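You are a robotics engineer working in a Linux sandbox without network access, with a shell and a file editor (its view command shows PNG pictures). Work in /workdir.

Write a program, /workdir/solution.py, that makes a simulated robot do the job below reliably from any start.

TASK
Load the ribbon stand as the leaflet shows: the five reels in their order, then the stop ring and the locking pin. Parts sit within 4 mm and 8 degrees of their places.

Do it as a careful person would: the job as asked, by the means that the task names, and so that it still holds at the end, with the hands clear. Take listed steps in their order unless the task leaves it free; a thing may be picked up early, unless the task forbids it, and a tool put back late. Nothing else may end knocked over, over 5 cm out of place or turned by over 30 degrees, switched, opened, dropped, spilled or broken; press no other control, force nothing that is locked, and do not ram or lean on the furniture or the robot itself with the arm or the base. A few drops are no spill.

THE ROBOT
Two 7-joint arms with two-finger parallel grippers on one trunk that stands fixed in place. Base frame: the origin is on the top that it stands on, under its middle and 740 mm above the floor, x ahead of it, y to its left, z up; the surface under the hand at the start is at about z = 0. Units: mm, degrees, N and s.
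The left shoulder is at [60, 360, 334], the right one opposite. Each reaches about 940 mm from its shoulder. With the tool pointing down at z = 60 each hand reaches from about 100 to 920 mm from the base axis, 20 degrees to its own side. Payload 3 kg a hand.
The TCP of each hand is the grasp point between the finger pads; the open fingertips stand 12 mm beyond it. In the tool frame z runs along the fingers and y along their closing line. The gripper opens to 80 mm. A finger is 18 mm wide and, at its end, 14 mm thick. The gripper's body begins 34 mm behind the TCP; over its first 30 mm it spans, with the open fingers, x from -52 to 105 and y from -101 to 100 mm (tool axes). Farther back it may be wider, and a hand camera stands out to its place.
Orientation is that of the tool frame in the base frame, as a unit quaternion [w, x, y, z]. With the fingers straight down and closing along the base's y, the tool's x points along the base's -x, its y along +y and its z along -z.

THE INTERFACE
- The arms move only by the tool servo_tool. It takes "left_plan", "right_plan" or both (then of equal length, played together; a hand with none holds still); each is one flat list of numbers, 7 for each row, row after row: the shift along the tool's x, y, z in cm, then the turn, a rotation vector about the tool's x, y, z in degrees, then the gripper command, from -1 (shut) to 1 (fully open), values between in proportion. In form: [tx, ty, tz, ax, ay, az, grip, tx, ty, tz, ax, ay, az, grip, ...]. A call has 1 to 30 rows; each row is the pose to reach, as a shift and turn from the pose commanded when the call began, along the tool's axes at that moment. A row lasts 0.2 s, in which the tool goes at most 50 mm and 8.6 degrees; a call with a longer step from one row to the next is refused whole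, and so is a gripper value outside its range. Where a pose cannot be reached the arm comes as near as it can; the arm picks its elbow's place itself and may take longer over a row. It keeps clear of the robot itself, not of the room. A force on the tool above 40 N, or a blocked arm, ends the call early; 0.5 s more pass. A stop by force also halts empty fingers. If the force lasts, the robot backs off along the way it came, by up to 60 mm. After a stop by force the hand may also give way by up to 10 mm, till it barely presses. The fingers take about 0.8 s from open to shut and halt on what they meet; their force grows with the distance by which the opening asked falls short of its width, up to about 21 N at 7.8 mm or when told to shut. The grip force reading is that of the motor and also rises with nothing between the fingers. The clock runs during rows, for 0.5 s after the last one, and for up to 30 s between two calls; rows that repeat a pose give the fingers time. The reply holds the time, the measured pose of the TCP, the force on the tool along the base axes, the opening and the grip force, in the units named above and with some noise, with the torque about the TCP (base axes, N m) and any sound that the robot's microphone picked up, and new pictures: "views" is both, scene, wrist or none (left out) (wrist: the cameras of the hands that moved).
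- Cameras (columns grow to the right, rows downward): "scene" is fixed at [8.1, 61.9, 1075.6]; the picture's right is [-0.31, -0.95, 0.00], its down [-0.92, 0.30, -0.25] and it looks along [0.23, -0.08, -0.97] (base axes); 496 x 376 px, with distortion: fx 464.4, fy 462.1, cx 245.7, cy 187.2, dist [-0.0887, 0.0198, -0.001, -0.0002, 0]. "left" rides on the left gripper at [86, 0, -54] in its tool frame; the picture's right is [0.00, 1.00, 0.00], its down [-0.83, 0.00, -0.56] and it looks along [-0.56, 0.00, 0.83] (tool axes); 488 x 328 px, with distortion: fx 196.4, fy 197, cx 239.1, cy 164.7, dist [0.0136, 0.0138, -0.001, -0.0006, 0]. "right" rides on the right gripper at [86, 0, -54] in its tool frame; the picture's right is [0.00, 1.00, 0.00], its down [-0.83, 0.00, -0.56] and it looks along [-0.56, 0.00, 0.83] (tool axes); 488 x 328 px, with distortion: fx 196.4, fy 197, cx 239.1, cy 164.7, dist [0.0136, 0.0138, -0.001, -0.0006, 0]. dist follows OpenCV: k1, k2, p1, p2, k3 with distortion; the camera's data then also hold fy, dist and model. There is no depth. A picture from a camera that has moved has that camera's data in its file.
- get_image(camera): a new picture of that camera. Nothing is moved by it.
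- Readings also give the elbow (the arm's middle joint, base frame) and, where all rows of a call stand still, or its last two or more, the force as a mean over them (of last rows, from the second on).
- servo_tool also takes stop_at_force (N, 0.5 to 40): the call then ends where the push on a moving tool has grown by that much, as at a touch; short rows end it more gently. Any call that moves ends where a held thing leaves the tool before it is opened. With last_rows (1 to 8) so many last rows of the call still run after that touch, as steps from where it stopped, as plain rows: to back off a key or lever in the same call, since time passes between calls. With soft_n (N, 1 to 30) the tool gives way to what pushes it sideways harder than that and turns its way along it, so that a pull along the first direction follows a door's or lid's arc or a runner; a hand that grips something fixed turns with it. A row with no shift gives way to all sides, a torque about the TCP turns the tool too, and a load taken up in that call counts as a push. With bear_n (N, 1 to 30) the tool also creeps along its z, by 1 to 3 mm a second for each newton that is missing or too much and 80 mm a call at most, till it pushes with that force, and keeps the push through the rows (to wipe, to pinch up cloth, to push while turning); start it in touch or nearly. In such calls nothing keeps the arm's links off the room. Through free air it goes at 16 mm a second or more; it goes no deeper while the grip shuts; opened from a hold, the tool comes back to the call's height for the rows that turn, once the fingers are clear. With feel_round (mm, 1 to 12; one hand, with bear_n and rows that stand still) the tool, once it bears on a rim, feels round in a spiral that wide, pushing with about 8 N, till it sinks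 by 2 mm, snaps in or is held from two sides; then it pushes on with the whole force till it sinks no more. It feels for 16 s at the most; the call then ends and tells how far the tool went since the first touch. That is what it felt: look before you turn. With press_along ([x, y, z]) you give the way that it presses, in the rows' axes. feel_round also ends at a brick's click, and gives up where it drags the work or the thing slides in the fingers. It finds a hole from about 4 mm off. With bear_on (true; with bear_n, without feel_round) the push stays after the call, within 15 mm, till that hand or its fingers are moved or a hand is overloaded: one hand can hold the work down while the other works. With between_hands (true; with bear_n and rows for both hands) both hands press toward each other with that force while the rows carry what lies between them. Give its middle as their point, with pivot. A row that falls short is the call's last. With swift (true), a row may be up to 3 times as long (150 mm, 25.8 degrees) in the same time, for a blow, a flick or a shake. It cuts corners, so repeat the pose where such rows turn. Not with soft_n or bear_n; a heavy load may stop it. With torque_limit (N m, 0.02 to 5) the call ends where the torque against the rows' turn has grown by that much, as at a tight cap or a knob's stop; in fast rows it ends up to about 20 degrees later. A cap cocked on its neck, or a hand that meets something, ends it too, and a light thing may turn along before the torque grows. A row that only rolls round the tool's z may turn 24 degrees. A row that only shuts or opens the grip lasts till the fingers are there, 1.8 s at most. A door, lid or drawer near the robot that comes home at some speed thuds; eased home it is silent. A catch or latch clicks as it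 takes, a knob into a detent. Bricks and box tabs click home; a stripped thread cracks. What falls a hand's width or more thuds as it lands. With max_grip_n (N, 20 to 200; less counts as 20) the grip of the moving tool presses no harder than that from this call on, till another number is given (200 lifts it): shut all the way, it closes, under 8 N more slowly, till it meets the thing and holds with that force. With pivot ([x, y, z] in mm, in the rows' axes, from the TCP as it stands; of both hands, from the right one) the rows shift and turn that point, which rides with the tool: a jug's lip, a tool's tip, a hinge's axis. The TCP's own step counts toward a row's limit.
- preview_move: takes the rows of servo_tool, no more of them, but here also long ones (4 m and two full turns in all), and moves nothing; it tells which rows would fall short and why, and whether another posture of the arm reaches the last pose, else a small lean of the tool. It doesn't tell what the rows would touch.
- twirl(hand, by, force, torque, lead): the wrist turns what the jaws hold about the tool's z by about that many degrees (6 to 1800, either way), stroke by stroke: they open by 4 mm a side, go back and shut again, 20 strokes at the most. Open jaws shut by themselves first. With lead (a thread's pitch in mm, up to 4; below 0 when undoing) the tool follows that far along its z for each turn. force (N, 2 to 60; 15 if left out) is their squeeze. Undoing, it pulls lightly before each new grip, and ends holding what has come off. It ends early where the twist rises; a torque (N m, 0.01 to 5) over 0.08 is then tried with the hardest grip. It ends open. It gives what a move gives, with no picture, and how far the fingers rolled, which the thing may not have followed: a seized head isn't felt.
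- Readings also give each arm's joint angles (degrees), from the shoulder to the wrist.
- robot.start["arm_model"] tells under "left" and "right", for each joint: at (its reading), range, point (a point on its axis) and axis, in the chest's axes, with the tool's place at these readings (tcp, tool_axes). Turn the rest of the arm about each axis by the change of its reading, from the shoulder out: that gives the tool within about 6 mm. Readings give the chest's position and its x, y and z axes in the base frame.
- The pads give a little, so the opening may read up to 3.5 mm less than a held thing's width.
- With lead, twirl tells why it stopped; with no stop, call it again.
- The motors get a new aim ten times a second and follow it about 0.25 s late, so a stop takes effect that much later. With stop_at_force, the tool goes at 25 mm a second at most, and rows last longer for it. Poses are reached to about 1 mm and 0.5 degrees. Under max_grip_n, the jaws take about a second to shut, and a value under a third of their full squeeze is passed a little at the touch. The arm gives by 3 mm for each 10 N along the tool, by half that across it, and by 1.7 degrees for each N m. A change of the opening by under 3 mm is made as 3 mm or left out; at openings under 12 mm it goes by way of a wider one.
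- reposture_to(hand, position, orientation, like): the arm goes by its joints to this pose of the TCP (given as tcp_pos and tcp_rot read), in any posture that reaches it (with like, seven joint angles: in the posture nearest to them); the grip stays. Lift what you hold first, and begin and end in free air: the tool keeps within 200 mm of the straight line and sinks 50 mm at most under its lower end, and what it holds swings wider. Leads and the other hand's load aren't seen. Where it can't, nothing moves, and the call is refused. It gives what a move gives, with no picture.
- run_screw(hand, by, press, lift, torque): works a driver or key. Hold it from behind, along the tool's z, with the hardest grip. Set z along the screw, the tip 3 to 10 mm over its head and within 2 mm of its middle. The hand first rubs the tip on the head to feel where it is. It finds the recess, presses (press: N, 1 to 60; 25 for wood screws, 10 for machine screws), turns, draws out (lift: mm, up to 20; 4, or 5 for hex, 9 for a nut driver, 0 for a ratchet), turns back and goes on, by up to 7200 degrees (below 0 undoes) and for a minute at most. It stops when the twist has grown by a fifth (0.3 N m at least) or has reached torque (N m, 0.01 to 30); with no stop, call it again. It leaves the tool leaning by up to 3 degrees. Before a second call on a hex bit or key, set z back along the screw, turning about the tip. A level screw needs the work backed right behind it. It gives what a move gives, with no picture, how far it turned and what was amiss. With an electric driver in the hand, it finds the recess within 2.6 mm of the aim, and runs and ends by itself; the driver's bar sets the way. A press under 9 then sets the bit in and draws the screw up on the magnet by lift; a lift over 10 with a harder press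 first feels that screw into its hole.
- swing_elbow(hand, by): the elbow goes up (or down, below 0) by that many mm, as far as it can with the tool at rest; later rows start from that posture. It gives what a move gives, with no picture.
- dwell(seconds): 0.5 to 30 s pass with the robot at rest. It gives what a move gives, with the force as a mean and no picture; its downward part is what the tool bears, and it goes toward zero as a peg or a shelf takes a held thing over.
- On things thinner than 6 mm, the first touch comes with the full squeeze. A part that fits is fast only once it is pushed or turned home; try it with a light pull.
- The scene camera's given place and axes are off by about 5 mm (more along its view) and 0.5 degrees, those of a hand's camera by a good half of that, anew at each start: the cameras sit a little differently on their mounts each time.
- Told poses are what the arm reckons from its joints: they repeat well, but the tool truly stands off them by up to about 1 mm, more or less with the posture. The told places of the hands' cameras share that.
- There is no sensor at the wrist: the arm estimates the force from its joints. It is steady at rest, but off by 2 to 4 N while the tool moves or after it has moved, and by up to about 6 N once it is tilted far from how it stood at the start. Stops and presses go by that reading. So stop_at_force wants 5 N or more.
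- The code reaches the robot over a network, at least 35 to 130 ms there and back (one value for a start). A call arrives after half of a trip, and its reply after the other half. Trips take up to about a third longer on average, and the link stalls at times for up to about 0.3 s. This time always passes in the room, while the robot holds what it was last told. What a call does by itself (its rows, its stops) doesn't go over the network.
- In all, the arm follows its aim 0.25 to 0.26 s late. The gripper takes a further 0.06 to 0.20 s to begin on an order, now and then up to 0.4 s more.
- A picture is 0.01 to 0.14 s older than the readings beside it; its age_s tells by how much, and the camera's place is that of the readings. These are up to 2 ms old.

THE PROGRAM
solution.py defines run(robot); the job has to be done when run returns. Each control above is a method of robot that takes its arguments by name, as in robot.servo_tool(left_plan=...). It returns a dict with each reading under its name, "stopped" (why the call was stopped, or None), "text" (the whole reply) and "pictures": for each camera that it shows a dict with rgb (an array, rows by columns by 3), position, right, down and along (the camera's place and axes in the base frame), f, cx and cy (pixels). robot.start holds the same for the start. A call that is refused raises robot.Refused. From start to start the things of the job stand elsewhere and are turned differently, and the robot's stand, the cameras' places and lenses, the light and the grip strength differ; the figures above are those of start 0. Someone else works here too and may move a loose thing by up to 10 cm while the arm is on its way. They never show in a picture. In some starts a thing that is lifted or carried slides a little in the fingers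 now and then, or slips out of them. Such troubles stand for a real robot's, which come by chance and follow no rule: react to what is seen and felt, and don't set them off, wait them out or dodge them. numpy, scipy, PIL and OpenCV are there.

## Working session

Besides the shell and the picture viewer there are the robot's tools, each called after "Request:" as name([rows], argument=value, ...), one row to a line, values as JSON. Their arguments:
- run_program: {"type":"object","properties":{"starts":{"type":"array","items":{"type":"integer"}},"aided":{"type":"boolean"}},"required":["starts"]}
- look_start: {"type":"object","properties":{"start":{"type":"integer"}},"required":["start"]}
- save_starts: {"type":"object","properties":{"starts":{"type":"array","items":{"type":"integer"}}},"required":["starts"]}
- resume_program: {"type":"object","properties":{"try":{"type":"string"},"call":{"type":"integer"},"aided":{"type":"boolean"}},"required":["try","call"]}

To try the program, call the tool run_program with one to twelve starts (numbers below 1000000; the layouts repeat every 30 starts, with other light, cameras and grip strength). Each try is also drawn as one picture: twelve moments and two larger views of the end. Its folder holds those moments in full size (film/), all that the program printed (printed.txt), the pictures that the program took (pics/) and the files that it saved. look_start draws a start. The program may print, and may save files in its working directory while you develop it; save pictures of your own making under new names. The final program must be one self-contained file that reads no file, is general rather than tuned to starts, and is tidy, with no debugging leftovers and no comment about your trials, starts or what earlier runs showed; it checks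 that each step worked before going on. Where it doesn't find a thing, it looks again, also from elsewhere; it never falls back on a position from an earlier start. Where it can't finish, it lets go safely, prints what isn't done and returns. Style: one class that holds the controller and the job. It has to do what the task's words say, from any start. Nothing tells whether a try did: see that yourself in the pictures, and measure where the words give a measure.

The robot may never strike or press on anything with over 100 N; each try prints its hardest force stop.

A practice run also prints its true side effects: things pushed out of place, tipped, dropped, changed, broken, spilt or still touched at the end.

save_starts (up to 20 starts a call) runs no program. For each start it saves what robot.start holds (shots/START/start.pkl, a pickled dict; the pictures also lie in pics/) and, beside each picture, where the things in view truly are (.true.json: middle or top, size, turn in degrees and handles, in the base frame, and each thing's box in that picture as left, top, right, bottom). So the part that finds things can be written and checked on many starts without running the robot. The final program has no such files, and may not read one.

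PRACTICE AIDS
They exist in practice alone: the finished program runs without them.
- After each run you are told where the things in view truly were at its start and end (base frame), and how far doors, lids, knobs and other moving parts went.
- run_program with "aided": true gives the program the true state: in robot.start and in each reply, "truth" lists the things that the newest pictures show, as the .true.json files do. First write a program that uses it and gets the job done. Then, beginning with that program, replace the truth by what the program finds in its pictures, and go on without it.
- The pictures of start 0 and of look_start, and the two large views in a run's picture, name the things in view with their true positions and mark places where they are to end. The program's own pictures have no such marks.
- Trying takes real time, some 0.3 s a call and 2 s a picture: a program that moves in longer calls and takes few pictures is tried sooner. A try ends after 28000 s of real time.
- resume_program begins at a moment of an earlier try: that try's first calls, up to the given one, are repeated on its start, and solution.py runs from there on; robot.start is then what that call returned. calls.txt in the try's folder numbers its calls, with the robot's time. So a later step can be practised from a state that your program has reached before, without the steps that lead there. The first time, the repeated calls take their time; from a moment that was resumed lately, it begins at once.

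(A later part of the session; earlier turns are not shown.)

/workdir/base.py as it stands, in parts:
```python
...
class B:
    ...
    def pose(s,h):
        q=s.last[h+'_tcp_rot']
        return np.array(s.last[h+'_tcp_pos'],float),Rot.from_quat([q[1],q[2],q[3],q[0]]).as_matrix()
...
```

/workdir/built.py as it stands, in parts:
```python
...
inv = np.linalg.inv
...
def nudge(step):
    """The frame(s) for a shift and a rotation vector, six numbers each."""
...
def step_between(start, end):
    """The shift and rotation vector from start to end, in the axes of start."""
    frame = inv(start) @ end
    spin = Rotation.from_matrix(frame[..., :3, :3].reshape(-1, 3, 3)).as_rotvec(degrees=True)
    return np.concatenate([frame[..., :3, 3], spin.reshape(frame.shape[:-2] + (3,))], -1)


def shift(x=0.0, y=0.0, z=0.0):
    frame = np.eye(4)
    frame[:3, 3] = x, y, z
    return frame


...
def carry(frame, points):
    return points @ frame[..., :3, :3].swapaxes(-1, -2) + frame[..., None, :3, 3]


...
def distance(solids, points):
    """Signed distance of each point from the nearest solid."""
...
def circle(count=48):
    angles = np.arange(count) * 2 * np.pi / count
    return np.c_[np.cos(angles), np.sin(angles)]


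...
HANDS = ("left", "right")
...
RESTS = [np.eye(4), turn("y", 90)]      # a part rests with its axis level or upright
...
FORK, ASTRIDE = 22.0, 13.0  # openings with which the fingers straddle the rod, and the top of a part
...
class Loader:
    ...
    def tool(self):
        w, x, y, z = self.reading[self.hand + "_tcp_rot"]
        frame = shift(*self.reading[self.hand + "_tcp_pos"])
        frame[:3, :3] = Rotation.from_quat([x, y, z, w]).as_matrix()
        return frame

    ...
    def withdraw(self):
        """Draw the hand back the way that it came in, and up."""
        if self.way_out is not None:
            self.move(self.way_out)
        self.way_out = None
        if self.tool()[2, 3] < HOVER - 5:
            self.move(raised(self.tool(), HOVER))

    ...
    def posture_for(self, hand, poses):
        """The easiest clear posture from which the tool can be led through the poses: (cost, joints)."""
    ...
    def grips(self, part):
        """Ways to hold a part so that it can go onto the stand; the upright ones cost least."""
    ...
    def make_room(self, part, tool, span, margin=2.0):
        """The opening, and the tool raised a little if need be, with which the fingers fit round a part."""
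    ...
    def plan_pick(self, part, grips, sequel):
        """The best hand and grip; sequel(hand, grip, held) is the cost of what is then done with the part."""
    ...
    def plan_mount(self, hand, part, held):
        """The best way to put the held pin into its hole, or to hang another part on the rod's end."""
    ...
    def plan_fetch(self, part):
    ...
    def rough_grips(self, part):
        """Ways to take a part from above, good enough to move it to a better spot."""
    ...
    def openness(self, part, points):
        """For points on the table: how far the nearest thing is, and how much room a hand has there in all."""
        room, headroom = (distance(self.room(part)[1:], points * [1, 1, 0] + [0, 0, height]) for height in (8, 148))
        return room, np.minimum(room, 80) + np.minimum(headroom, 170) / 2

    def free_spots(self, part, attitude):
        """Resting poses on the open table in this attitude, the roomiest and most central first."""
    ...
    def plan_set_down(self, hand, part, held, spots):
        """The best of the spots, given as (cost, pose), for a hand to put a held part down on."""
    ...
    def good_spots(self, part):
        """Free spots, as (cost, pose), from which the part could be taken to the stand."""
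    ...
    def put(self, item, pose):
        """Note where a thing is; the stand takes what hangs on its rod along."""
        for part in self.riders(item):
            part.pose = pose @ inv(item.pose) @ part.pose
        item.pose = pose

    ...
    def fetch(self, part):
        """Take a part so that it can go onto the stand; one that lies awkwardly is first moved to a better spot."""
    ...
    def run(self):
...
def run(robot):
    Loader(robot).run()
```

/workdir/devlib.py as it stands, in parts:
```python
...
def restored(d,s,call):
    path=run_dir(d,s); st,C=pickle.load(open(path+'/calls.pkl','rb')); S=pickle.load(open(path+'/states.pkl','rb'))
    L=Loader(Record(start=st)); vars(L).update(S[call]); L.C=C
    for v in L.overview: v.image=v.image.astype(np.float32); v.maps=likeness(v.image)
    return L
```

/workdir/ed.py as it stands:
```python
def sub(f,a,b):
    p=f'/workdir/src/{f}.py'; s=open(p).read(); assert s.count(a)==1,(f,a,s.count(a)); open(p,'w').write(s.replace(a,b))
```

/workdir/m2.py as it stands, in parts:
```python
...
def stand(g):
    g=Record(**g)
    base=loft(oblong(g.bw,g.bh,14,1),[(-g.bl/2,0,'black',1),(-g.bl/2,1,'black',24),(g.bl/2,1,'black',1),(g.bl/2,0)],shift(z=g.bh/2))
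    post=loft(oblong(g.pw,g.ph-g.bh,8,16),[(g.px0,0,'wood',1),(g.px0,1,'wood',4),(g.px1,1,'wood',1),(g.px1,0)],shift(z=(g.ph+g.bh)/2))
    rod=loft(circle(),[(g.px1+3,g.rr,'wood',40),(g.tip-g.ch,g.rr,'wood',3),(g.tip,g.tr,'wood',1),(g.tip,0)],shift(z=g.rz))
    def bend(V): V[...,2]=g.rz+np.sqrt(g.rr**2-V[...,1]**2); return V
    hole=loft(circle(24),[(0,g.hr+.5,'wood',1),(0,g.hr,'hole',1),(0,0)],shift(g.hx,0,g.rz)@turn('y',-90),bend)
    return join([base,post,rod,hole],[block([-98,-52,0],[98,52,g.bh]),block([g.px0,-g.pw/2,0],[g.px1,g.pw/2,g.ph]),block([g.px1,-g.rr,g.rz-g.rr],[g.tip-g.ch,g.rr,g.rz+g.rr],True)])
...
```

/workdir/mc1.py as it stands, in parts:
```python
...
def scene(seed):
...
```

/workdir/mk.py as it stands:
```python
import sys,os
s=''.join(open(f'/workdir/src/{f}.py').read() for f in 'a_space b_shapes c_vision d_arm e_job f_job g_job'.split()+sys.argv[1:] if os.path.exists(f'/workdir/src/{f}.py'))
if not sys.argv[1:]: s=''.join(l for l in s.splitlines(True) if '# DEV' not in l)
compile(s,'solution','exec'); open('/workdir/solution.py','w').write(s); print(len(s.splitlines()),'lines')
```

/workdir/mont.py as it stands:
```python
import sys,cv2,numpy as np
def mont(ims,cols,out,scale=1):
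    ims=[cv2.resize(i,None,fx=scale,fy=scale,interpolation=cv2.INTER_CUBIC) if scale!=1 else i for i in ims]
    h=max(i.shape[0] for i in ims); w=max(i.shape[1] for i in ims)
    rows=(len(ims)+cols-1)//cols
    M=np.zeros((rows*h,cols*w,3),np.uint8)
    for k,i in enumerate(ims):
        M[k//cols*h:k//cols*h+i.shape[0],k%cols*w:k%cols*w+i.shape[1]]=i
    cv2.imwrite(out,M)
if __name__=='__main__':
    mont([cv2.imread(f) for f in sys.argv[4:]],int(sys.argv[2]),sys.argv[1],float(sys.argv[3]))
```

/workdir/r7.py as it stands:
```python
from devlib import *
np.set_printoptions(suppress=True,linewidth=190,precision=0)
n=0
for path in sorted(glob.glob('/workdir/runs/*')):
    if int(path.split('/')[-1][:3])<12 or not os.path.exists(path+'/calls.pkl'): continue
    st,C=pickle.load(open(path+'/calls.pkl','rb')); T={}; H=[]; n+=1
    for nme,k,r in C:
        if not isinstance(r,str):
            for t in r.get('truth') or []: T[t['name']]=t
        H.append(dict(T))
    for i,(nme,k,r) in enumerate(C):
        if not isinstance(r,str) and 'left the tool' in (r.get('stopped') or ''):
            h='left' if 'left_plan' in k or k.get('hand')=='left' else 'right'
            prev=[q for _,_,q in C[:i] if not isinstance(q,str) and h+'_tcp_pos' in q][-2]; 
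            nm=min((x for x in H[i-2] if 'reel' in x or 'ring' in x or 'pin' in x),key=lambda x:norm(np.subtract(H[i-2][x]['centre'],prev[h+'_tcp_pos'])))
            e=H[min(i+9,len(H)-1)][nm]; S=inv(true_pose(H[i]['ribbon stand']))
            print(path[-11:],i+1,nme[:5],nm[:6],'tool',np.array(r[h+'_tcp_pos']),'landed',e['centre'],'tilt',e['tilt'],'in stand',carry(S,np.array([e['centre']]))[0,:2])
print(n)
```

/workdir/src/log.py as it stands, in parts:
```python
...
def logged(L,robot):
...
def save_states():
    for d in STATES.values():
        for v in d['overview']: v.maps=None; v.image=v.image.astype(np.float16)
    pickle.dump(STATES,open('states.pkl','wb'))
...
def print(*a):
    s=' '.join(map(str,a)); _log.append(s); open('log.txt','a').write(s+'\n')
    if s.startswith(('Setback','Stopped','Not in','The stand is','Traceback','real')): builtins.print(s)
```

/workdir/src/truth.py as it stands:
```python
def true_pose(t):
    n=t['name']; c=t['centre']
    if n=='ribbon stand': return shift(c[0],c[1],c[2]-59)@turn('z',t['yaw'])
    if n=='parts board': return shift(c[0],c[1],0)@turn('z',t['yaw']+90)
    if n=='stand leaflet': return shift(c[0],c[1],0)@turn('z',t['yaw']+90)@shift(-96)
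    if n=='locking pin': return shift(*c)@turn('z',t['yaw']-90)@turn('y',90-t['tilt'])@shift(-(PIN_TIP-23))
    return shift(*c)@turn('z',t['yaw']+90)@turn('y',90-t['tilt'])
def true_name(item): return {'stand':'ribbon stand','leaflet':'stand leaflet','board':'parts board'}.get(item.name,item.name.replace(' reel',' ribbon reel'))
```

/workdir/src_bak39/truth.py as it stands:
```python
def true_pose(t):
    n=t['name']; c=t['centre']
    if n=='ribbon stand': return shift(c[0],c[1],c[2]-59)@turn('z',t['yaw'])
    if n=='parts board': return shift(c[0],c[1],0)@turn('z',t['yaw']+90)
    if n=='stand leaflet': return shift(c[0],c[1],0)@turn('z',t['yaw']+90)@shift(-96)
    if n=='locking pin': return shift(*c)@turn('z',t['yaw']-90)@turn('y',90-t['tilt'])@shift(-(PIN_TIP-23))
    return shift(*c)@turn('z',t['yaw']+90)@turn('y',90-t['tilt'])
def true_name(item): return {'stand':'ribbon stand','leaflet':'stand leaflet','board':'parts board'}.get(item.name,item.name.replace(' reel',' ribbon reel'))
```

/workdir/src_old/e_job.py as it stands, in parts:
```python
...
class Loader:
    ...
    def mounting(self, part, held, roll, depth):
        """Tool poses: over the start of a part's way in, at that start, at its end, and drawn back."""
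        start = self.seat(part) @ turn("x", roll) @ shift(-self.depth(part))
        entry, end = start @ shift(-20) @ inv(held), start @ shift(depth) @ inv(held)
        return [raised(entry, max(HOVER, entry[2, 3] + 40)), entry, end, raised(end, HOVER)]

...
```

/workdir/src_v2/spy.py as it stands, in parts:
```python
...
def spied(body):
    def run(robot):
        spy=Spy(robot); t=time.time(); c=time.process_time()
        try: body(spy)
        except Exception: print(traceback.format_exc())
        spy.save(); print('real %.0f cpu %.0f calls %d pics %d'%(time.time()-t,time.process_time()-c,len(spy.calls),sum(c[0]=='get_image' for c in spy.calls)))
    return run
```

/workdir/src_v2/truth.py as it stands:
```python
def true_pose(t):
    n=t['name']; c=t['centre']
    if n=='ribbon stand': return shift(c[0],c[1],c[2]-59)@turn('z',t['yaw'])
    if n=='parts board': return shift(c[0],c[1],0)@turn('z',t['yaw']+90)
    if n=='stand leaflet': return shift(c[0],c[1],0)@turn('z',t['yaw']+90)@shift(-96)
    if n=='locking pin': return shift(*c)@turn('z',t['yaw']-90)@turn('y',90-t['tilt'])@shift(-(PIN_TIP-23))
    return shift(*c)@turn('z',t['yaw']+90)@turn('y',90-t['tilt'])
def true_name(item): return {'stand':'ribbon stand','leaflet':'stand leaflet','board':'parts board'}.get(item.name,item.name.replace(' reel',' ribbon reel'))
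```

```bash
cd /workdir && export OMP_NUM_THREADS=1 OPENBLAS_NUM_THREADS=1 && cat mc1.py; python3 - <<'E'
from ed import sub
sub('e_job','''    def plan_fetch(self, part):
        costs = {}

        def sequel(hand, grip, held):
            if (hand, grip.key) not in costs:
                costs[hand, grip.key] = self.plan_mount(hand, part, held).cost
            return costs[hand, grip.key]

        return self.plan_pick(part, self.grips(part), sequel)
''','''    def mounting(self, part):
        return once_per_grip(lambda hand, grip, held: self.plan_mount(hand, part, held).cost)
''')
sub('e_job','''        """Free spots, as (cost, pose), from which the part could be taken to the stand."""
        now, found = part.pose, []
        for attitude in RESTS[:1] if part is self.pin else RESTS:
            rated = ((self.plan_fetch(part).cost, part.pose) for part.pose in self.free_spots(part, attitude))
            found += itertools.islice((spot for spot in rated if spot[0] < np.inf), 8)
        part.pose = now
''','''        """Free spots, as (cost, pose), from which the part could be taken to the stand, or at least has more room."""
        now, found = part.pose, []
        room = self.openness(part, now[:3, 3])[1]
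        for attitude in RESTS[:1] if part is self.pin else RESTS:
            spots, sequel = self.free_spots(part, attitude), self.mounting(part)
            rated = ((self.plan_pick(part, self.grips(part), sequel).cost, part.pose) for part.pose in spots)
            found += itertools.islice((spot for spot in rated if spot[0] < np.inf), 8)
            found += [(10, spot) for spot in spots[:8] if self.openness(part, spot[:3, 3])[1] > room + 15]
        part.pose = now
''')
sub('e_job','''        costs = {}

        def sequel(hand, grip, held):
            if (hand, grip.key) not in costs:
                costs[hand, grip.key] = self.plan_set_down(hand, part, held, spots).cost - spots[0][0]
            return costs[hand, grip.key]

        return''','''        sequel = once_per_grip(lambda hand, grip, held: self.plan_set_down(hand, part, held, spots).cost - spots[0][0])
        return''')
sub('e_job','''class Loader:
''','''def once_per_grip(rate):
    """Keep the cost that a rating gives, so that each hand and kind of grip is rated only once."""
    costs = {}

    def cost(hand, grip, held):
        if (hand, grip.key) not in costs:
            costs[hand, grip.key] = rate(hand, grip, held)
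        return costs[hand, grip.key]

    return cost


class Loader:
''')
sub('g_job','plan = self.plan_fetch(part)','plan = self.plan_pick(part, self.grips(part), self.mounting(part))')
E
cat >> devlib.py <<'E'
Loader.plan_fetch=lambda self,part: self.plan_pick(part,self.grips(part),self.mounting(part))
def chain(L,p,steps=7):
    """planning-only walk through fetch(); returns text"""
    out=''
    def pick(part,plan):
        L.hand=plan.hand; tool=L.make_room(part,plan.grip.tool,plan.grip.span,1.0)[1]; L.held=inv(tool)@plan.grip.frame; L.did='pick %s%.1f %s'%(plan.hand[0],plan.cost,np.array(plan.grip.key)); L.done=True
    def set_down(spots):
        q=L.plan_set_down(L.hand,p,L.held,spots); L.done=False
        if q.cost<np.inf: p.pose=q.tool@L.held; p.pose=shift(z=-carry(p.pose,p.centres)[:,2].min())@p.pose
        L.did+=' -> %s %s %.1f'%(p.pose[:2,3].round(),'flat' if abs(p.pose[2,0])>.7 else 'rim',q.cost)
    def drag(part,plan): part.pose=plan.grip.pull@part.pose; L.did='drag %.1f %s'%(plan.cost,plan.grip.pull[:2,3].round()); L.done=False
    L.pick,L.set_down,L.drag=pick,set_down,drag
    for k in range(steps):
        try: L.fetch(p)
        except RuntimeError: return out+' | NONE'
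        out+=' | '+L.did
        if L.done: return out
    return out+' | ENDLESS'
E
cat > y2.py <<'E'
from devlib import *
np.set_printoptions(suppress=True,linewidth=220,precision=1)
for call in eval(sys.argv[1]):
    L=restored(40,153,call); t=time.process_time(); print(call,chain(L,L.parts[0]),time.process_time()-t)
E
(timeout 500 python3 y2.py [40] > /tmp/a.txt &); timeout 500 python3 y2.py [124]; sleep 20; cat /tmp/a.txt
```

```text
from devlib import *
np.set_printoptions(suppress=True,linewidth=190,precision=0)
def scene(seed):
    rng=np.random.default_rng(seed); s=rng.integers(30,60); k=rng.integers(7); L=world(s,k); p=L.parts[k]
    a,b=p.pose[:2,3],(L.stand.pose@shift(ROD_TIP+20))[:2,3]
    while True:
        xy=a+(b-a)*min(1,rng.uniform(0,1.5))+rng.normal(0,40,2); flat=rng.random()<.5 and p is not L.pin
        P=shift(*xy)@turn('z',rng.uniform(0,360))@turn('y',90*flat); pts=carry(P,p.centres); low=pts[pts[:,2]<pts[:,2].min()+.5]
        f=L.floor(low); 
        if np.ptp(f)>0: continue
        P=shift(z=f[0]-pts[:,2].min())@P
        if distance(L.room(p),carry(P,p.centres)).min()>-.1: break
    p.pose=P; return s,L,p,flat
if __name__=='__main__':
  for seed in eval(sys.argv[1]):
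    s,L,p,flat=scene(seed); t=time.process_time(); plan=L.plan_fetch(p); out='%d s%d %s %s %s in stand %s direct %.1f'%(seed,s,p.name,'flat' if flat else 'rim',p.pose[:3,3],(inv(L.stand.pose)@p.pose)[:2,3],plan.cost)
    if plan.cost>10:
        r=L.plan_pick(p,L.rough_grips(p),lambda *a:0); out+=' rough %.1f'%r.cost
        if r.cost>8: d=L.plan_drag(p) if p is L.pin else Record(cost=np.inf); out+=' drag %.1f'%d.cost+' NONE'*int(min(r.cost,d.cost,plan.cost)==np.inf)
    print(out,'t%.0f'%(time.process_time()-t),flush=True)
124  | pick l9.5 [340   0] -> [480. 300.] flat 11.7 | pick r9.2 [170 -50] -> [480. 300.] rim 11.5 | pick l2.5 [0 0] 312.89191955399997
```

```bash
cd /workdir && export OMP_NUM_THREADS=1 OPENBLAS_NUM_THREADS=1 && cat /tmp/a.txt; cat > y3.py <<'E'
from devlib import *
import cProfile,pstats
L=restored(40,153,124); p=L.parts[0]
cProfile.run('spots=L.good_spots(p)','/tmp/prof'); pstats.Stats('/tmp/prof').sort_stats('cumtime').print_stats(14)
E
timeout 500 python3 y3.py | cut -c1-150 | tail -22
```

```text
         24410156 function calls in 80.936 seconds

   Ordered by: cumulative time
   List reduced from 192 to 14 due to restriction <14>

   ncalls  tottime  percall  cumtime  percall filename:lineno(function)
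        1    0.000    0.000   80.936   80.936 {built-in method builtins.exec}
        1    0.000    0.000   80.936   80.936 <string>:1(<module>)
        1    0.000    0.000   80.936   80.936 /workdir/built.py:1041(good_spots)
       10    0.000    0.000   80.788    8.079 /workdir/built.py:1048(<genexpr>)
       66    0.010    0.000   80.788    1.224 /workdir/built.py:1047(<genexpr>)
       64    0.184    0.003   76.526    1.196 /workdir/built.py:926(plan_pick)
    11980   42.350    0.004   60.785    0.005 /workdir/built.py:96(distance)
     3648    0.760    0.000   58.110    0.016 /workdir/built.py:912(make_room)
     3984    0.247    0.000   19.307    0.005 /workdir/built.py:882(swept)
      207    0.022    0.000    9.252    0.045 /workdir/built.py:804(posture_for)
      207    0.090    0.000    6.698    0.032 /workdir/built.py:603(postures_along)
     3264    0.007    0.000    6.417    0.002 /workdir/built.py:684(cost)
       20    0.000    0.000    6.410    0.320 /workdir/built.py:990(<lambda>)
```

```bash
cd /workdir && export OMP_NUM_THREADS=1 OPENBLAS_NUM_THREADS=1 && cat /tmp/a.txt; python3 - <<'E'
from ed import sub
sub('e_job','''def once_per_grip(rate):
    """Keep the cost that a rating gives, so that each hand and kind of grip is rated only once."""
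    costs = {}

    def cost(hand, grip, held):
        if (hand, grip.key) not in costs:
            costs[hand, grip.key] = rate(hand, grip, held)
        return costs[hand, grip.key]

    return cost


''','')
sub('e_job','''    def plan_pick(self, part, grips, sequel):
        """The best hand and grip; sequel(hand, grip, held) is the cost of what is then done with the part."""
        best = Record(cost=np.inf)
        for grip in sorted(grips, key=lambda grip: grip.cost):
            if grip.cost + 1 >= best.cost:
                break
            opening, tool''','''    def plan_pick(self, part, grips, sequel, later):
        """The best hand and grip.

        sequel(hand, grip, held) is the cost of what is then done with the part; later keeps it for each kind of grip.
        """
        best = Record(cost=np.inf)
        for grip in sorted(grips, key=lambda grip: grip.cost):
            if grip.cost + max(1, min(later.get(grip.key, [0]))) >= best.cost:
                continue
            opening, tool''')
sub('e_job','''            for hand in HANDS:
                cost = grip.cost + (grip.span + 16 - opening) / 8 + sequel(hand, grip, held)
''','''            if grip.key not in later:
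                later[grip.key] = [sequel(hand, grip, held) for hand in HANDS]
            for hand, cost in zip(HANDS, np.add(later[grip.key], grip.cost + (grip.span + 16 - opening) / 8)):
''')
sub('e_job','''    def mounting(self, part):
        return once_per_grip(lambda hand, grip, held: self.plan_mount(hand, part, held).cost)
''','''    def plan_fetch(self, part, later):
        return self.plan_pick(part, self.grips(part), lambda hand, _, held: self.plan_mount(hand, part, held).cost, later)
''')
sub('e_job','''            spots, sequel = self.free_spots(part, attitude), self.mounting(part)
            rated = ((self.plan_pick(part, self.grips(part), sequel).cost, part.pose) for part.pose in spots)
''','''            spots, later = self.free_spots(part, attitude), {}
            rated = ((self.plan_fetch(part, later).cost, part.pose) for part.pose in spots)
''')
sub('e_job','''        sequel = once_per_grip(lambda hand, grip, held: self.plan_set_down(hand, part, held, spots).cost - spots[0][0])
        return self.plan_pick(part, self.rough_grips(part) + self.grips(part), sequel)
''','''        """The best way to take a part so that it can be put down on one of the spots."""
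        return self.plan_pick(part, self.rough_grips(part) + self.grips(part),
                              lambda hand, _, held: self.plan_set_down(hand, part, held, spots).cost - spots[0][0], {})
''')
sub('e_job','key=(way, pitch), frame=part.pose,','key=(way, yaw, pitch, gain), frame=part.pose,')
sub('e_job','''                grips.append(Record(cost=max(3, 8 - gain / 15) + abs(pitch) / 15, key=(way, yaw, pitch, gain), frame=part.pose,
                                    tool=tool, span=ASTRIDE - 16, pull=pull))''','''                grips.append(Record(cost=max(3, 8 - gain / 15) + abs(pitch) / 15, key=(way, yaw, pitch, gain),
                                    frame=part.pose, tool=tool, span=ASTRIDE - 16, pull=pull))''')
sub('e_job','lambda hand, grip, held: self.posture_for(hand, [grip.pull @ grip.tool])[0])','lambda hand, grip, _: self.posture_for(hand, [grip.pull @ grip.tool])[0], {})')
sub('g_job','plan = self.plan_pick(part, self.grips(part), self.mounting(part))','plan = self.plan_fetch(part, {})')
E
sed -i '/^Loader.plan_fetch=/d' devlib.py; sed -i 's/L.plan_fetch(p)/L.plan_fetch(p,{})/' feas.py mc1.py; pkill -f y2.py
(timeout 500 python3 y2.py [40] > /tmp/a.txt &); timeout 500 python3 y2.py [124]; sleep 20; cat /tmp/a.txt
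```

```text
124  | pick l9.7 [340   0] -> [480. 300.] flat 11.7 | pick r9.7 [130 -50] -> [400. 320.] rim 10.9 | pick l4.1 [0 0] 245.414614532
40  | pick l10.3 [190   0] -> [400. 320.] flat 11.1 | pick r8.4 [240 -50] -> [480. 300.] rim 7.8 | pick l1.5 [0 0] 229.04215411
```

```bash
cd /workdir && export OMP_NUM_THREADS=1 OPENBLAS_NUM_THREADS=1 && cat > y3.py <<'E'
from devlib import *
import cProfile,pstats
L=restored(40,153,40); p=L.parts[0]
cProfile.run('print(chain(L,p))','/tmp/prof'); pstats.Stats('/tmp/prof').sort_stats('cumtime').print_stats(18)
E
timeout 570 python3 y3.py | cut -c1-150 | tail -28
```

```text
Thu Dec 24 11:58:38 2026    /tmp/prof

         81736155 function calls (81736145 primitive calls) in 284.660 seconds

   Ordered by: cumulative time
   List reduced from 244 to 18 due to restriction <18>

   ncalls  tottime  percall  cumtime  percall filename:lineno(function)
        1    0.000    0.000  284.660  284.660 {built-in method builtins.exec}
        1    0.000    0.000  284.660  284.660 <string>:1(<module>)
        1    0.000    0.000  284.660  284.660 /workdir/devlib.py:83(chain)
        3    0.000    0.000  284.660   94.887 /workdir/built.py:1402(fetch)
      133    0.255    0.002  272.968    2.052 /workdir/built.py:914(plan_pick)
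        2    0.003    0.001  189.110   94.555 /workdir/built.py:1045(plan_shift)
    32419  117.880    0.004  165.169    0.005 /workdir/built.py:96(distance)
     9830    2.444    0.000  159.226    0.016 /workdir/built.py:900(make_room)
      414    0.504    0.001  142.106    0.343 /workdir/built.py:1019(plan_set_down)
      412    0.003    0.000  139.518    0.339 /workdir/built.py:1048(<lambda>)
     2849    0.406    0.000  110.030    0.039 /workdir/built.py:792(posture_for)
      131    0.024    0.000   92.652    0.707 /workdir/built.py:981(plan_fetch)
        2    0.001    0.000   89.033   44.516 /workdir/built.py:1033(good_spots)
       20    0.000    0.000   88.765    4.438 /workdir/built.py:1040(<genexpr>)
      132    0.002    0.000   88.765    0.672 /workdir/built.py:1039(<genexpr>)
     2849    1.040    0.000   77.283    0.027 /workdir/built.py:603(postures_along)
    18186   12.900    0.001   73.348    0.004 /workdir/built.py:586(follow)
   108088   11.361    0.000   39.213    0.000 /workdir/built.py:30(step_between)
```

```bash
cd /workdir && export OMP_NUM_THREADS=1 OPENBLAS_NUM_THREADS=1 && cat > mc6.py <<'E'
from mc1 import *
for seed in eval(sys.argv[1]):
    s,L,p,flat=scene(seed); t=time.process_time()
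    print('%d s%d %s %s %s in stand %s'%(seed,s,p.name,'flat' if flat else 'rim',p.pose[:3,3],(inv(L.stand.pose)@p.pose)[:2,3])+chain(L,p),'t%.0f'%(time.process_time()-t),flush=True)
E
nohup python3 mc6.py "range(1000,1200)" > v/mc6a.txt 2>&1 &
cd /workdir; echo "/workdir/runs/040_start153 40" > resume.txt; python3 mk.py truth spy log resume; ls runs/040_start153; sed -n 38,42p runs/040_start153/calls.txt | cut -c1-120
```

```text
1602 lines
calls.pkl
calls.txt
film
film.png
log.txt
pics
printed.txt
solution.py
states.pkl
world.pkl
38 89.6 s get_image
39 92.8 s reposture_to
40 92.8 s get_image
41 125.6 s reposture_to
42 127.6 s reposture_to
```

Request:
resume_program(try="040_start153", call=40, aided=true)

```text
start 153: the program ran to its end; ended at 909 s after 373 calls; force stops 0; side effects: none; picture: runs/041_start153/film.png
truly, at the start (base frame, mm): ribbon stand middle [323.0, -116.0, 59.0], turned -155.0 degrees; red ribbon reel middle [388.0, -410.0, 39.0], turned 180.0 degrees; gold ribbon reel middle [275.0, 55.0, 39.0], turned 177.0 degrees; green ribbon reel middle [303.0, -320.0, 39.0], turned 180.0 degrees; pink ribbon reel middle [369.0, 140.0, 39.0], turned 177.0 degrees; blue ribbon reel middle [218.0, -410.0, 39.0], turned 180.0 degrees; locking pin middle [285.0, 278.0, 10.0], turned -61.0 degrees; stand leaflet middle [559.0, -96.0, 133.0], turned -91.0 degrees; parts board middle [303.0, -365.0, 8.0], turned -90.0 degrees
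truly, at the end (base frame, mm): ribbon stand middle [323.0, -116.0, 59.0], turned -155.0 degrees; red ribbon reel middle [379.0, -90.0, 95.0], turned 115.0 degrees; gold ribbon reel middle [359.0, -100.0, 95.0], turned -65.0 degrees; green ribbon reel middle [338.0, -109.0, 95.0], turned 115.0 degrees; pink ribbon reel middle [317.0, -119.0, 95.0], turned -65.0 degrees; blue ribbon reel middle [296.0, -129.0, 95.0], turned -65.0 degrees; stop ring middle [279.0, -137.0, 95.0], turned -65.0 degrees; locking pin middle [266.0, -144.0, 114.0], turned -119.0 degrees
Setback: the red reel has slid in the fingers.
Setback: the red reel slipped out of the fingers.
The stand is loaded.
real 1196 cpu 413 calls 373 pics 69
```

```bash
cd /workdir; grep "Setback\|^\[" runs/041_start153/log.txt | cut -c1-130 | head -24; cat v/mc6a.txt | cut -c1-230
```

```text
[0] t93 pick red reel left cost 10.3 key [190   0] open 73 tool z [ -0.  -0. -10.]
[14] t148 set_down
[19] t167 release
[23] t172 pick red reel left cost 10.8 key [250 -50] open 72 tool z [ 6.3 -4.4 -6.4]
[36] t224 set_down
[41] t243 release
[45] t248 pick red reel left cost 1.2 key [0 0] open 72 tool z [  0.   0. -10.]
[57] t267 hang red reel left cost 0.7
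Setback: the red reel has slid in the fingers.
[60] t271 set_down
Setback: the red reel slipped out of the fingers.
[63] t307 survey
[73] t323 pick red reel left cost 2.4 key [0 0] open 72 tool z [ -0.  -0. -10.]
[87] t368 hang red reel left cost 2.5
[95] t383 release
[99] t388 push_home red reel
[107] t405 push_home red reel
[110] t408 pick gold reel left cost 1.5 key [0 0] open 72 tool z [  0.   0. -10.]
[122] t427 hang gold reel left cost 0.2
[129] t440 release
[133] t444 push_home gold reel
[141] t459 push_home gold reel
[144] t462 pick green reel left cost 1.0 key [0 0] open 72 tool z [  0.   0. -10.]
[156] t482 hang green reel left cost 0.4
1000 s36 pink reel rim [298.  34.  28.] in stand [  41. -121.] | pick l1.5 [0 0] t1
1001 s57 blue reel rim [139. -16.  28.] in stand [117. -46.] | pick r5.5 [ 90 -35] -> [380. -80.] rim 1.7 | pick l1.4 [0 0] t38
1002 s48 green reel flat [ 314. -331.   29.] in stand [215. -26.] | pick l9.9 [ 45 180] t2
1003 s38 gold reel rim [227.  33.  28.] in stand [ 122. -102.] | pick l2.3 [12  0] t1
1004 s51 red reel rim [ 436. -247.   44.] in stand [ -73. -220.] | pick l1.1 [0 0] t0
1005 s42 red reel rim [244. -12.  28.] in stand [118.  15.] | pick r4.7 [25  0] t2
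1006 s45 green reel flat [ 186. -104.   13.] in stand [ 38. 100.] | pick l9.2 [240   0] -> [440.   0.] flat 10.3 | pick l8.5 [90  0] -> [520. 380.] flat 10.2 | pick l7.4 [190 -50] -> [520. 380.] rim 4.5 | pick l2.1 [0 0] t332
1007 s31 red reel rim [ 358. -125.   40.] in stand [81. 28.] | pick l4.0 [35  0] t1
1008 s40 gold reel rim [256.  25.  28.] in stand [  45. -112.] | pick l2.2 [0 0] t1
1009 s51 red reel flat [ 423. -303.   29.] in stand [-120. -254.] | pick r7.5 [ 45 180] t2
1010 s50 red reel rim [ 359. -154.   28.] in stand [ 65. -96.] | pick l1.7 [12  0] t1
1011 s38 gold reel flat [157. -28.  10.] in stand [164. -19.] | pick l10.5 [240   0] -> [420.   0.] flat 10.2 | pick l9.9 [90  0] -> [560. 320.] flat 10.2 | pick l8.0 [200 -50] -> [560. 320.] rim 3.3 | pick l0.6 [0 0] t340
1012 s52 green reel flat [ 409. -134.   13.] in stand [178. -82.] | pick l8.2 [250   0] -> [500. 380.] flat 8.5 | pick l7.7 [ 45 180] t166
1013 s34 stop ring rim [212. 140.  34.] in stand [ 156. -188.] | pick r2.9 [0 0] t2
1014 s47 pink reel rim [448.  87.  28.] in stand [124.  32.] | pick r1.0 [0 0] t0
1015 s46 green reel flat [ 224. -106.   25.] in stand [ 61. -10.] | drag 10.5 [-54. -72.] | pick l19.2 [ 90 -50] -> [380. 380.] flat 13.2 | pick l7.1 [110 -50] -> [ 440. -160.] rim 3.9 | pick l0.9 [0 0] t404
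1016 s49 gold reel rim [363.  74.  44.] in stand [   5. -237.] | pick l1.6 [0 0] t1
1017 s59 locking pin rim [201. -50.  22.] in stand [42.  4.] | NONE t18
1018 s56 blue reel rim [ 274. -149.   28.] in stand [-20. -76.] | pick l3.9 [ 12 180] t1
1019 s40 gold reel rim [173. -29.  40.] in stand [ 84. -22.] | pick r8.3 [25  0] t3
```

```bash
cd /workdir && export OMP_NUM_THREADS=1 OPENBLAS_NUM_THREADS=1 && pkill -f mc6.py; tail -n +21 v/mc6a.txt | cut -c1-230; python3 - <<'E'
from ed import sub
sub('e_job','''        room = self.openness(part, now[:3, 3])[1]
''','')
sub('e_job','''            found += [(10, spot) for spot in spots[:8] if self.openness(part, spot[:3, 3])[1] > room + 15]
''','''            here, *there = self.openness(part, np.array([now] + spots)[:, :3, 3])[1]
            found += [(12, spot) for spot, room in zip(spots, there) if room > max(here + 15, max(there) - 10)][:12]
''')
E
nohup python3 mc6.py "[1006,1011,1012,1015]+list(range(1021,1200,2))" > v/mc6a.txt 2>&1 &
cd /workdir; nohup python3 mc6.py "range(1020,1200,2)" > v/mc6b.txt 2>&1 &
sleep 5; python3 r7.py | tail -40 | cut -c1-200
```

```text
023_start33 282 servo lockin tool [500. 317. 176.] landed [487.0, 492.0, 10.0] tilt 90 in stand [-414. -475.]
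023_start37 169 servo blue r tool [499. 300.  91.] landed [511.0, 308.0, 28.0] tilt 90 in stand [-459.   81.]
023_start44 25 servo red ri tool [ 436. -368.  113.] landed [438.0, -410.0, 29.0] tilt 180 in stand [-37. 370.]
023_start44 72 servo red ri tool [ 208. -161.  107.] landed [196.0, -93.0, 13.0] tilt 0 in stand [177.  33.]
025_start61 31 servo red ri tool [ 358. -160.   95.] landed [392.0, -190.0, 13.0] tilt 0 in stand [150.  -2.]
025_start62 25 servo red ri tool [ 434. -342.  114.] landed [439.0, -376.0, 29.0] tilt 180 in stand [ -51. -323.]
025_start62 98 repos gold r tool [389.  32. 175.] landed [342.0, 17.0, 19.0] tilt 161 in stand [48. 69.]
026_start62 70 repos stop r tool [424. -17. 175.] landed [218.0, 121.0, 30.0] tilt 90 in stand [-12. 220.]
026_start85 62 repos gold r tool [327. -26. 186.] landed [327.0, 52.0, 19.0] tilt 21 in stand [-133.  -18.]
027_start83 26 servo red ri tool [ 437. -391.  111.] landed [360.0, -395.0, 44.0] tilt 90 in stand [ -48. -312.]
027_start83 88 servo gold r tool [319. 120. 112.] landed [325.0, 154.0, 26.0] tilt 0 in stand [ 70. 225.]
027_start89 48 servo red ri tool [441. -40. 129.] landed [442.0, -40.0, 28.0] tilt 90 in stand [-179.  -87.]
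027_start89 79 servo red ri tool [171. -33.  95.] landed [161.0, -30.0, 27.0] tilt 180 in stand [88.  0.]
027_start89 80 servo red ri tool [146. -24.  96.] landed [161.0, -30.0, 27.0] tilt 180 in stand [84.  1.]
030_start89 191 servo blue r tool [ 270. -342.  112.] landed [262.0, -309.0, 29.0] tilt 0 in stand [-107.  228.]
31_start103 202 servo lockin tool [ 420. -102.  144.] landed [423.0, 202.0, 10.0] tilt 90 in stand [ 18. 290.]
31_start107 213 repos stop r tool [437.  53. 173.] landed [460.0, 67.0, 6.0] tilt 0 in stand [124.   7.]
31_start107 294 servo stop r tool [449.  52. 151.] landed [423.0, 40.0, 20.0] tilt 0 in stand [79. -1.]
031_start96 262 repos lockin tool [487. 137. 179.] landed [439.0, -28.0, 10.0] tilt 90 in stand [-108.  -92.]
031_start98 29 repos red ri tool [ 247. -123.  232.] landed [315.0, -153.0, 27.0] tilt 180 in stand [-30.  37.]
032_start98 283 servo lockin tool [543. 320.  73.] landed [543.0, 353.0, 10.0] tilt 90 in stand [ -44. -516.]
33_start126 25 servo red ri tool [ 422. -369.  112.] landed [435.0, -402.0, 29.0] tilt 180 in stand [-188.  274.]
33_start126 50 servo red ri tool [ 468. -429.   85.] landed [457.0, -422.0, 29.0] tilt 180 in stand [-214.  288.]
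33_start127 25 servo red ri tool [ 379. -416.  108.] landed [388.0, -415.0, 44.0] tilt 91 in stand [273.  60.]
33_start134 64 servo gold r tool [335.  98. 111.] landed [336.0, 130.0, 26.0] tilt 0 in stand [  18. -177.]
33_start134 128 servo green  tool [ 348. -294.  112.] landed [349.0, -327.0, 29.0] tilt 180 in stand [ 45. 279.]
33_start141 144 servo pink r tool [326. 414.  74.] landed [272.0, 466.0, 28.0] tilt 90 in stand [283. 418.]
33_start150 68 servo gold r tool [439. -19.  97.] landed [445.0, -15.0, 24.0] tilt 0 in stand [88.  0.]
33_start150 151 repos gold r tool [476. 349. 176.] landed [425.0, 373.0, 10.0] tilt 0 in stand [294. 330.]
33_start150 175 servo gold r tool [455. 344.  70.] landed [452.0, 347.0, 10.0] tilt 0 in stand [302. 293.]
33_start150 227 servo gold r tool [509. 337. 176.] landed [475.0, 298.0, 10.0] tilt 0 in stand [292. 240.]
33_start150 512 repos lockin tool [511. 342. 176.] landed [421.0, 300.0, 10.0] tilt 90 in stand [249. 272.]
40_start153 27 repos red ri tool [ 377. -329.  183.] landed [295.0, -205.0, 22.0] tilt 160 in stand [63. 69.]
40_start157 279 servo lockin tool [388. 328. 144.] landed [398.0, 514.0, 10.0] tilt 90 in stand [-647.  -59.]
40_start170 136 repos pink r tool [426. 109. 177.] landed [439.0, 87.0, 26.0] tilt 180 in stand [228.  97.]
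40_start172 177 repos blue r tool [ 448. -230.  387.] landed [432.0, -229.0, 29.0] tilt 0 in stand [ 212. -178.]
40_start172 286 repos stop r tool [348. -31. 174.] landed [408.0, -29.0, 6.0] tilt 180 in stand [157.  16.]
40_start172 398 servo lockin tool [500. 345. 176.] landed [501.0, 320.0, 21.0] tilt 141 in stand [195. 375.]
41_start153 62 repos red ri tool [482. 242. 183.] landed [473.0, 356.0, 28.0] tilt 90 in stand [-335. -364.]
140
```

```bash
cd /workdir && cat > src/fake.py <<'E'


def faked(robot):
    L=logged(Loader(robot),robot); done=set(); adv=L.advance; rng=np.random.default_rng(int(abs(robot.start['left_tcp_pos'][0]*10)))
    def g():
        part=next(p for p in L.parts if not p.home); k=[p is part for p in L.parts].index(True)
        phase='load' if L.load else 'rod' if part.on_rod else 'loose'
        if not L.stale and (k,phase) in ((1,'loose'),(2,'load'),(3,'rod'),(5,'load'),(6,'load')) and (k,phase) not in done:
            done.add((k,phase)); L.withdraw()
            for _ in range(500):
                Q=L.stand.pose@nudge(np.r_[rng.uniform(50,100)*circle()[rng.integers(48)],0,0,0,rng.uniform(-15,15)])
                if distance(L.room(L.stand,part)[1:],carry(Q,L.stand.centres)).min()>2: break
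            else: Q=L.stand.pose@shift(25)
            print('Setback FAKE',k,phase,step_between(L.stand.pose,Q)); L.put(L.stand,Q)
        elif (k,phase)==(6,'load') and (6,'load') in done and not L.stale and L.setbacks>0:
            print('Setback FAKE give up'); L.setbacks=13; raise RuntimeError('fake')
        adv()
    L.advance=g
    try: L.run()
    finally: save_states()
run=spied(faked)
E
python3 mk.py truth spy log fake; cat v/mc6a.txt v/mc6b.txt | cut -c1-230
```

```text
1609 lines
```

Request:
run_program(starts=[173,176], aided=true)

```text
start 173: the program ran to its end; ended at 525 s after 302 calls; force stops 0; side effects: none; picture: runs/042_start173/film.png
truly, at the start (base frame, mm): ribbon stand middle [320.0, -82.0, 59.0], turned 16.0 degrees; red ribbon reel middle [425.0, -390.0, 39.0], turned 177.0 degrees; gold ribbon reel middle [319.0, 120.0, 39.0], turned 177.0 degrees; green ribbon reel middle [345.0, -296.0, 39.0], turned 177.0 degrees; pink ribbon reel middle [413.0, 206.0, 39.0], turned 177.0 degrees; blue ribbon reel middle [256.0, -381.0, 39.0], turned 177.0 degrees; stop ring middle [234.0, 124.0, 30.0], turned 177.0 degrees; locking pin middle [268.0, 212.0, 28.0], turned -93.0 degrees; stand leaflet middle [608.0, -97.0, 133.0], turned -91.0 degrees; parts board middle [326.0, 170.0, 8.0], turned -93.0 degrees; parts board middle [343.0, -341.0, 8.0], turned -93.0 degrees
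truly, at the end (base frame, mm): ribbon stand middle [320.0, -82.0, 59.0], turned 16.0 degrees; red ribbon reel middle [261.0, -99.0, 95.0], turned 106.0 degrees; gold ribbon reel middle [283.0, -93.0, 95.0], turned -73.0 degrees; green ribbon reel middle [305.0, -86.0, 95.0], turned 106.0 degrees; pink ribbon reel middle [327.0, -80.0, 95.0], turned -74.0 degrees; blue ribbon reel middle [349.0, -73.0, 95.0], turned 106.0 degrees; stop ring middle [367.0, -68.0, 95.0], turned -73.0 degrees; locking pin middle [480.0, -580.0, 23.0], turned -177.0 degrees
Setback FAKE 1 loose [62.2 16.7 -0.  -0.   0.   6.6]
Setback: the stand has moved.
Setback FAKE 2 load [-86.3  23.1   0.   -0.    0.    2.4]
Setback: the stand has moved.
Setback FAKE 3 rod [-55.2  22.9   0.   -0.   -0.    1. ]
Setback: the stand has moved.
Setback FAKE 5 load [-25.1 -43.5   0.   -0.   -0.   -7.1]
Setback: the stand has moved.
Setback: the locking pin has moved.
Setback: the locking pin has moved.
Setback: the locking pin has moved.
Setback: the locking pin has moved.
Setback FAKE 6 load [ 43.1 -56.2   0.    0.    0.  -13.9]
Setback: the stand has moved.
Setback FAKE give up
Setback: fake.
Not in place: locking pin.
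real 678 cpu 81 calls 302 pics 60

start 176: the program ran to its end; ended at 478 s after 279 calls; force stops 0; side effects: ribbons pin is still touched; picture: runs/042_start176/film.png
truly, at the start (base frame, mm): ribbon stand middle [285.0, -69.0, 59.0], turned 7.0 degrees; red ribbon reel middle [438.0, -363.0, 39.0], turned 178.0 degrees; gold ribbon reel middle [318.0, 115.0, 39.0], turned 180.0 degrees; green ribbon reel middle [356.0, -270.0, 39.0], turned 178.0 degrees; pink ribbon reel middle [408.0, 204.0, 39.0], turned 180.0 degrees; blue ribbon reel middle [268.0, -357.0, 39.0], turned 178.0 degrees; stop ring middle [233.0, 115.0, 30.0], turned 180.0 degrees; locking pin middle [291.0, 410.0, 10.0], turned 175.0 degrees; stand leaflet middle [615.0, -80.0, 133.0], turned -90.0 degrees; parts board middle [354.0, -315.0, 8.0], turned -92.0 degrees; parts board middle [323.0, 165.0, 8.0], turned -90.0 degrees
truly, at the end (base frame, mm): ribbon stand middle [285.0, -69.0, 59.0], turned 7.0 degrees; red ribbon reel middle [224.0, -77.0, 95.0], turned -83.0 degrees; gold ribbon reel middle [246.0, -74.0, 95.0], turned -83.0 degrees; green ribbon reel middle [269.0, -71.0, 95.0], turned -84.0 degrees; pink ribbon reel middle [292.0, -69.0, 95.0], turned -83.0 degrees; blue ribbon reel middle [315.0, -66.0, 95.0], turned 97.0 degrees; stop ring middle [334.0, -63.0, 95.0], turned -83.0 degrees; locking pin middle [434.0, -71.0, 180.0], turned 120.0 degrees; stand leaflet middle [615.0, -80.0, 133.0], turned -90.0 degrees; parts board middle [323.0, 165.0, 8.0], turned -90.0 degrees; parts board middle [354.0, -315.0, 8.0], turned -92.0 degrees
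Setback FAKE 1 loose [ 51.7  29.9   0.   -0.    0.  -14.9]
Setback: the stand has moved.
Setback FAKE 2 load [-43.   43.    0.   -0.   -0.    7.3]
Setback: the stand has moved.
Setback FAKE 3 rod [-43.4 -43.4   0.    0.   -0.    0.3]
Setback: the stand has moved.
Setback FAKE 5 load [ -9.5 -72.3   0.    0.   -0.  -12.2]
Setback: the stand is not seen where it was.
Setback FAKE 6 load [ 83.1 -10.9   0.    0.   -0.   -6.5]
Setback: the stand has moved.
Setback FAKE give up
Setback: fake.
Stopped: there is no spot for the locking pin.
Not in place: locking pin.
real 641 cpu 55 calls 279 pics 56
```

```bash
cd /workdir && grep -n "locking pin\|Setback\|^\[" runs/042_start173/log.txt | tail -42 | cut -c1-250 | sed 's/\[[0-9., -]\{30,\}\]//'; cat v/mc6a.txt v/mc6b.txt | cut -c1-230
```

```text
100:[169] t289 push_home pink reel
103:[172] t291 pick blue reel left cost 3.6 key [0 0] open 72 tool z [-2.1  0.1 -9.8]
107:[188] t319 hang blue reel left cost 0.2
114:[196] t334 release
115:[200] t338 push_home blue reel
119:[208] t350 push_home blue reel
122:[211] t352 pick stop ring right cost 1.1 key [0 0] open 52 tool z [  0.   0. -10.]
126:Setback FAKE 5 load 
127:[226] t378 hang stop ring right cost 0.7
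130:Setback: the stand has moved.
131:[228] t380 hang stop ring right cost 0.9
138:[235] t391 release
139:[239] t395 push_home stop ring
143:[251] t416 push_home stop ring
146:[254] t417 pick locking pin right cost 1.7 key [90  0] open 36 tool z [ -0.  -0. -10.]
147:   [260] loose locking pin n1 share 0.69 ratio 0.85 area 303  d[ -0.4  -0.5  -1.9  -0.4  15.4 -24.4] ERR[-1.7  7.7  1.1] tilt 28.8/0
148:Setback: the locking pin has moved.
149:[260] t431 pick locking pin right cost 3.0 key [90  0] open 36 tool z [-1.2  4.7 -8.8]
150:   [263] loose locking pin n1 share 0.95 ratio 0.76 area 488  d[ 0.7  0.  -0.7 -0.   0.8 -0. ] ERR[-1.6  7.3  0.1] tilt 28.0/0
151:   [265] loose locking pin n2 share 0.85 ratio 0.68 area 1542  d[-0.9  0.1  0.7 -0.4 28.9  0.1] ERR[-0.1  1.1 -0.4] tilt 0.8/0
152:Setback: the locking pin has moved.
153:[267] t444 pick locking pin right cost 2.8 key [90  0] open 36 tool z [  0.   -0.1 -10. ]
154:   [270] loose locking pin n1 share 0.90 ratio 0.79 area 310  d[ 4.4  0.3 -1.2  0.8 15.4  0.6] ERR[-0.9  5.7 -4.3] tilt 14.5/0
155:Setback: the locking pin has moved.
156:[270] t451 pick locking pin right cost 3.8 key [90  0] open 36 tool z [-0.5  2.5 -9.7]
157:   [273] loose locking pin n1 share 1.00 ratio 0.68 area 404  d[ 0.3 -0.4  0.9 -0.   0.3 -1.8] ERR[-0.3  6.7 -4.4] tilt 14.4/0
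158:   [275] loose locking pin n2 share 0.79 ratio 0.63 area 1367  d[-3.   0.   0.4  0.  14.4  0. ] ERR[ 0.   3.  -1.9] tilt 0.0/0
159:Setback: the locking pin has moved.
160:[277] t467 pick locking pin right cost 4.5 key [90  0] open 36 tool z [ -0.   0. -10.]
161:   [281] loose locking pin n1 share 0.95 ratio 0.66 area 350  d[  3.1   0.6  -4.6 144.    0.   -0. ] ERR[ 3.4 -0.2 -5. ] tilt 0.0/0
162:   [283] loose locking pin n2 share 0.75 ratio 0.68 area 1212  d[-0.4  0.4  0.4 -0.  -0.  -0. ] ERR[ 3.8  0.2 -4.6] tilt 0.0/0
163:   [285] loose locking pin n3 share 0.75 ratio 0.74 area 3612  d[-4.4 -1.5 -2.3 -0.   0.  -0.1] ERR[ 1.   0.4 -0.1] tilt 0.1/0
164:Setback FAKE 6 load 
165:[290] t494 insert_pin right cost 1.5
166:   [292] held locking pin n1 share 0.95 ratio 0.94 area 2060 [0.95, 0.94, 1946.0, 1923.0] d[-0.2 -0.   0.1  0.  -0.2  0.2] ERR[ 0.3 -0.3 -0.3] tilt 0.1/0
168:Setback: the stand has moved.
169:Setback FAKE give up
170:Setback: fake.
171:[292] t496 clear_away
172:[292] t496 set_down
174:[296] t517 release
175:Not in place: locking pin.
1006 s45 green reel flat [ 186. -104.   13.] in stand [ 38. 100.] | pick l11.2 [250   0] -> [520. 380.] flat 12.3 | pick l7.4 [190 -50] -> [520. 380.] rim 4.5 | pick l2.1 [0 0] t253
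1011 s38 gold reel flat [157. -28.  10.] in stand [164. -19.] | pick l12.5 [240   0] -> [560. 320.] flat 12.3 | pick l8.0 [200 -50] -> [560. 320.] rim 3.3 | pick l0.6 [0 0] t98
1012 s52 green reel flat [ 409. -134.   13.] in stand [178. -82.] | pick l8.2 [250   0] -> [500. 380.] flat 8.5 | pick l7.7 [ 45 180] t104
1020 s55 blue reel flat [ 294. -295.   29.] in stand [204.  71.] | pick r9.2 [240 -50] -> [400. 380.] rim 5.9 | pick l3.2 [0 0] t457
1022 s56 red reel rim [440. -67.  28.] in stand [155. -13.] | pick r5.5 [35  0] t1
```

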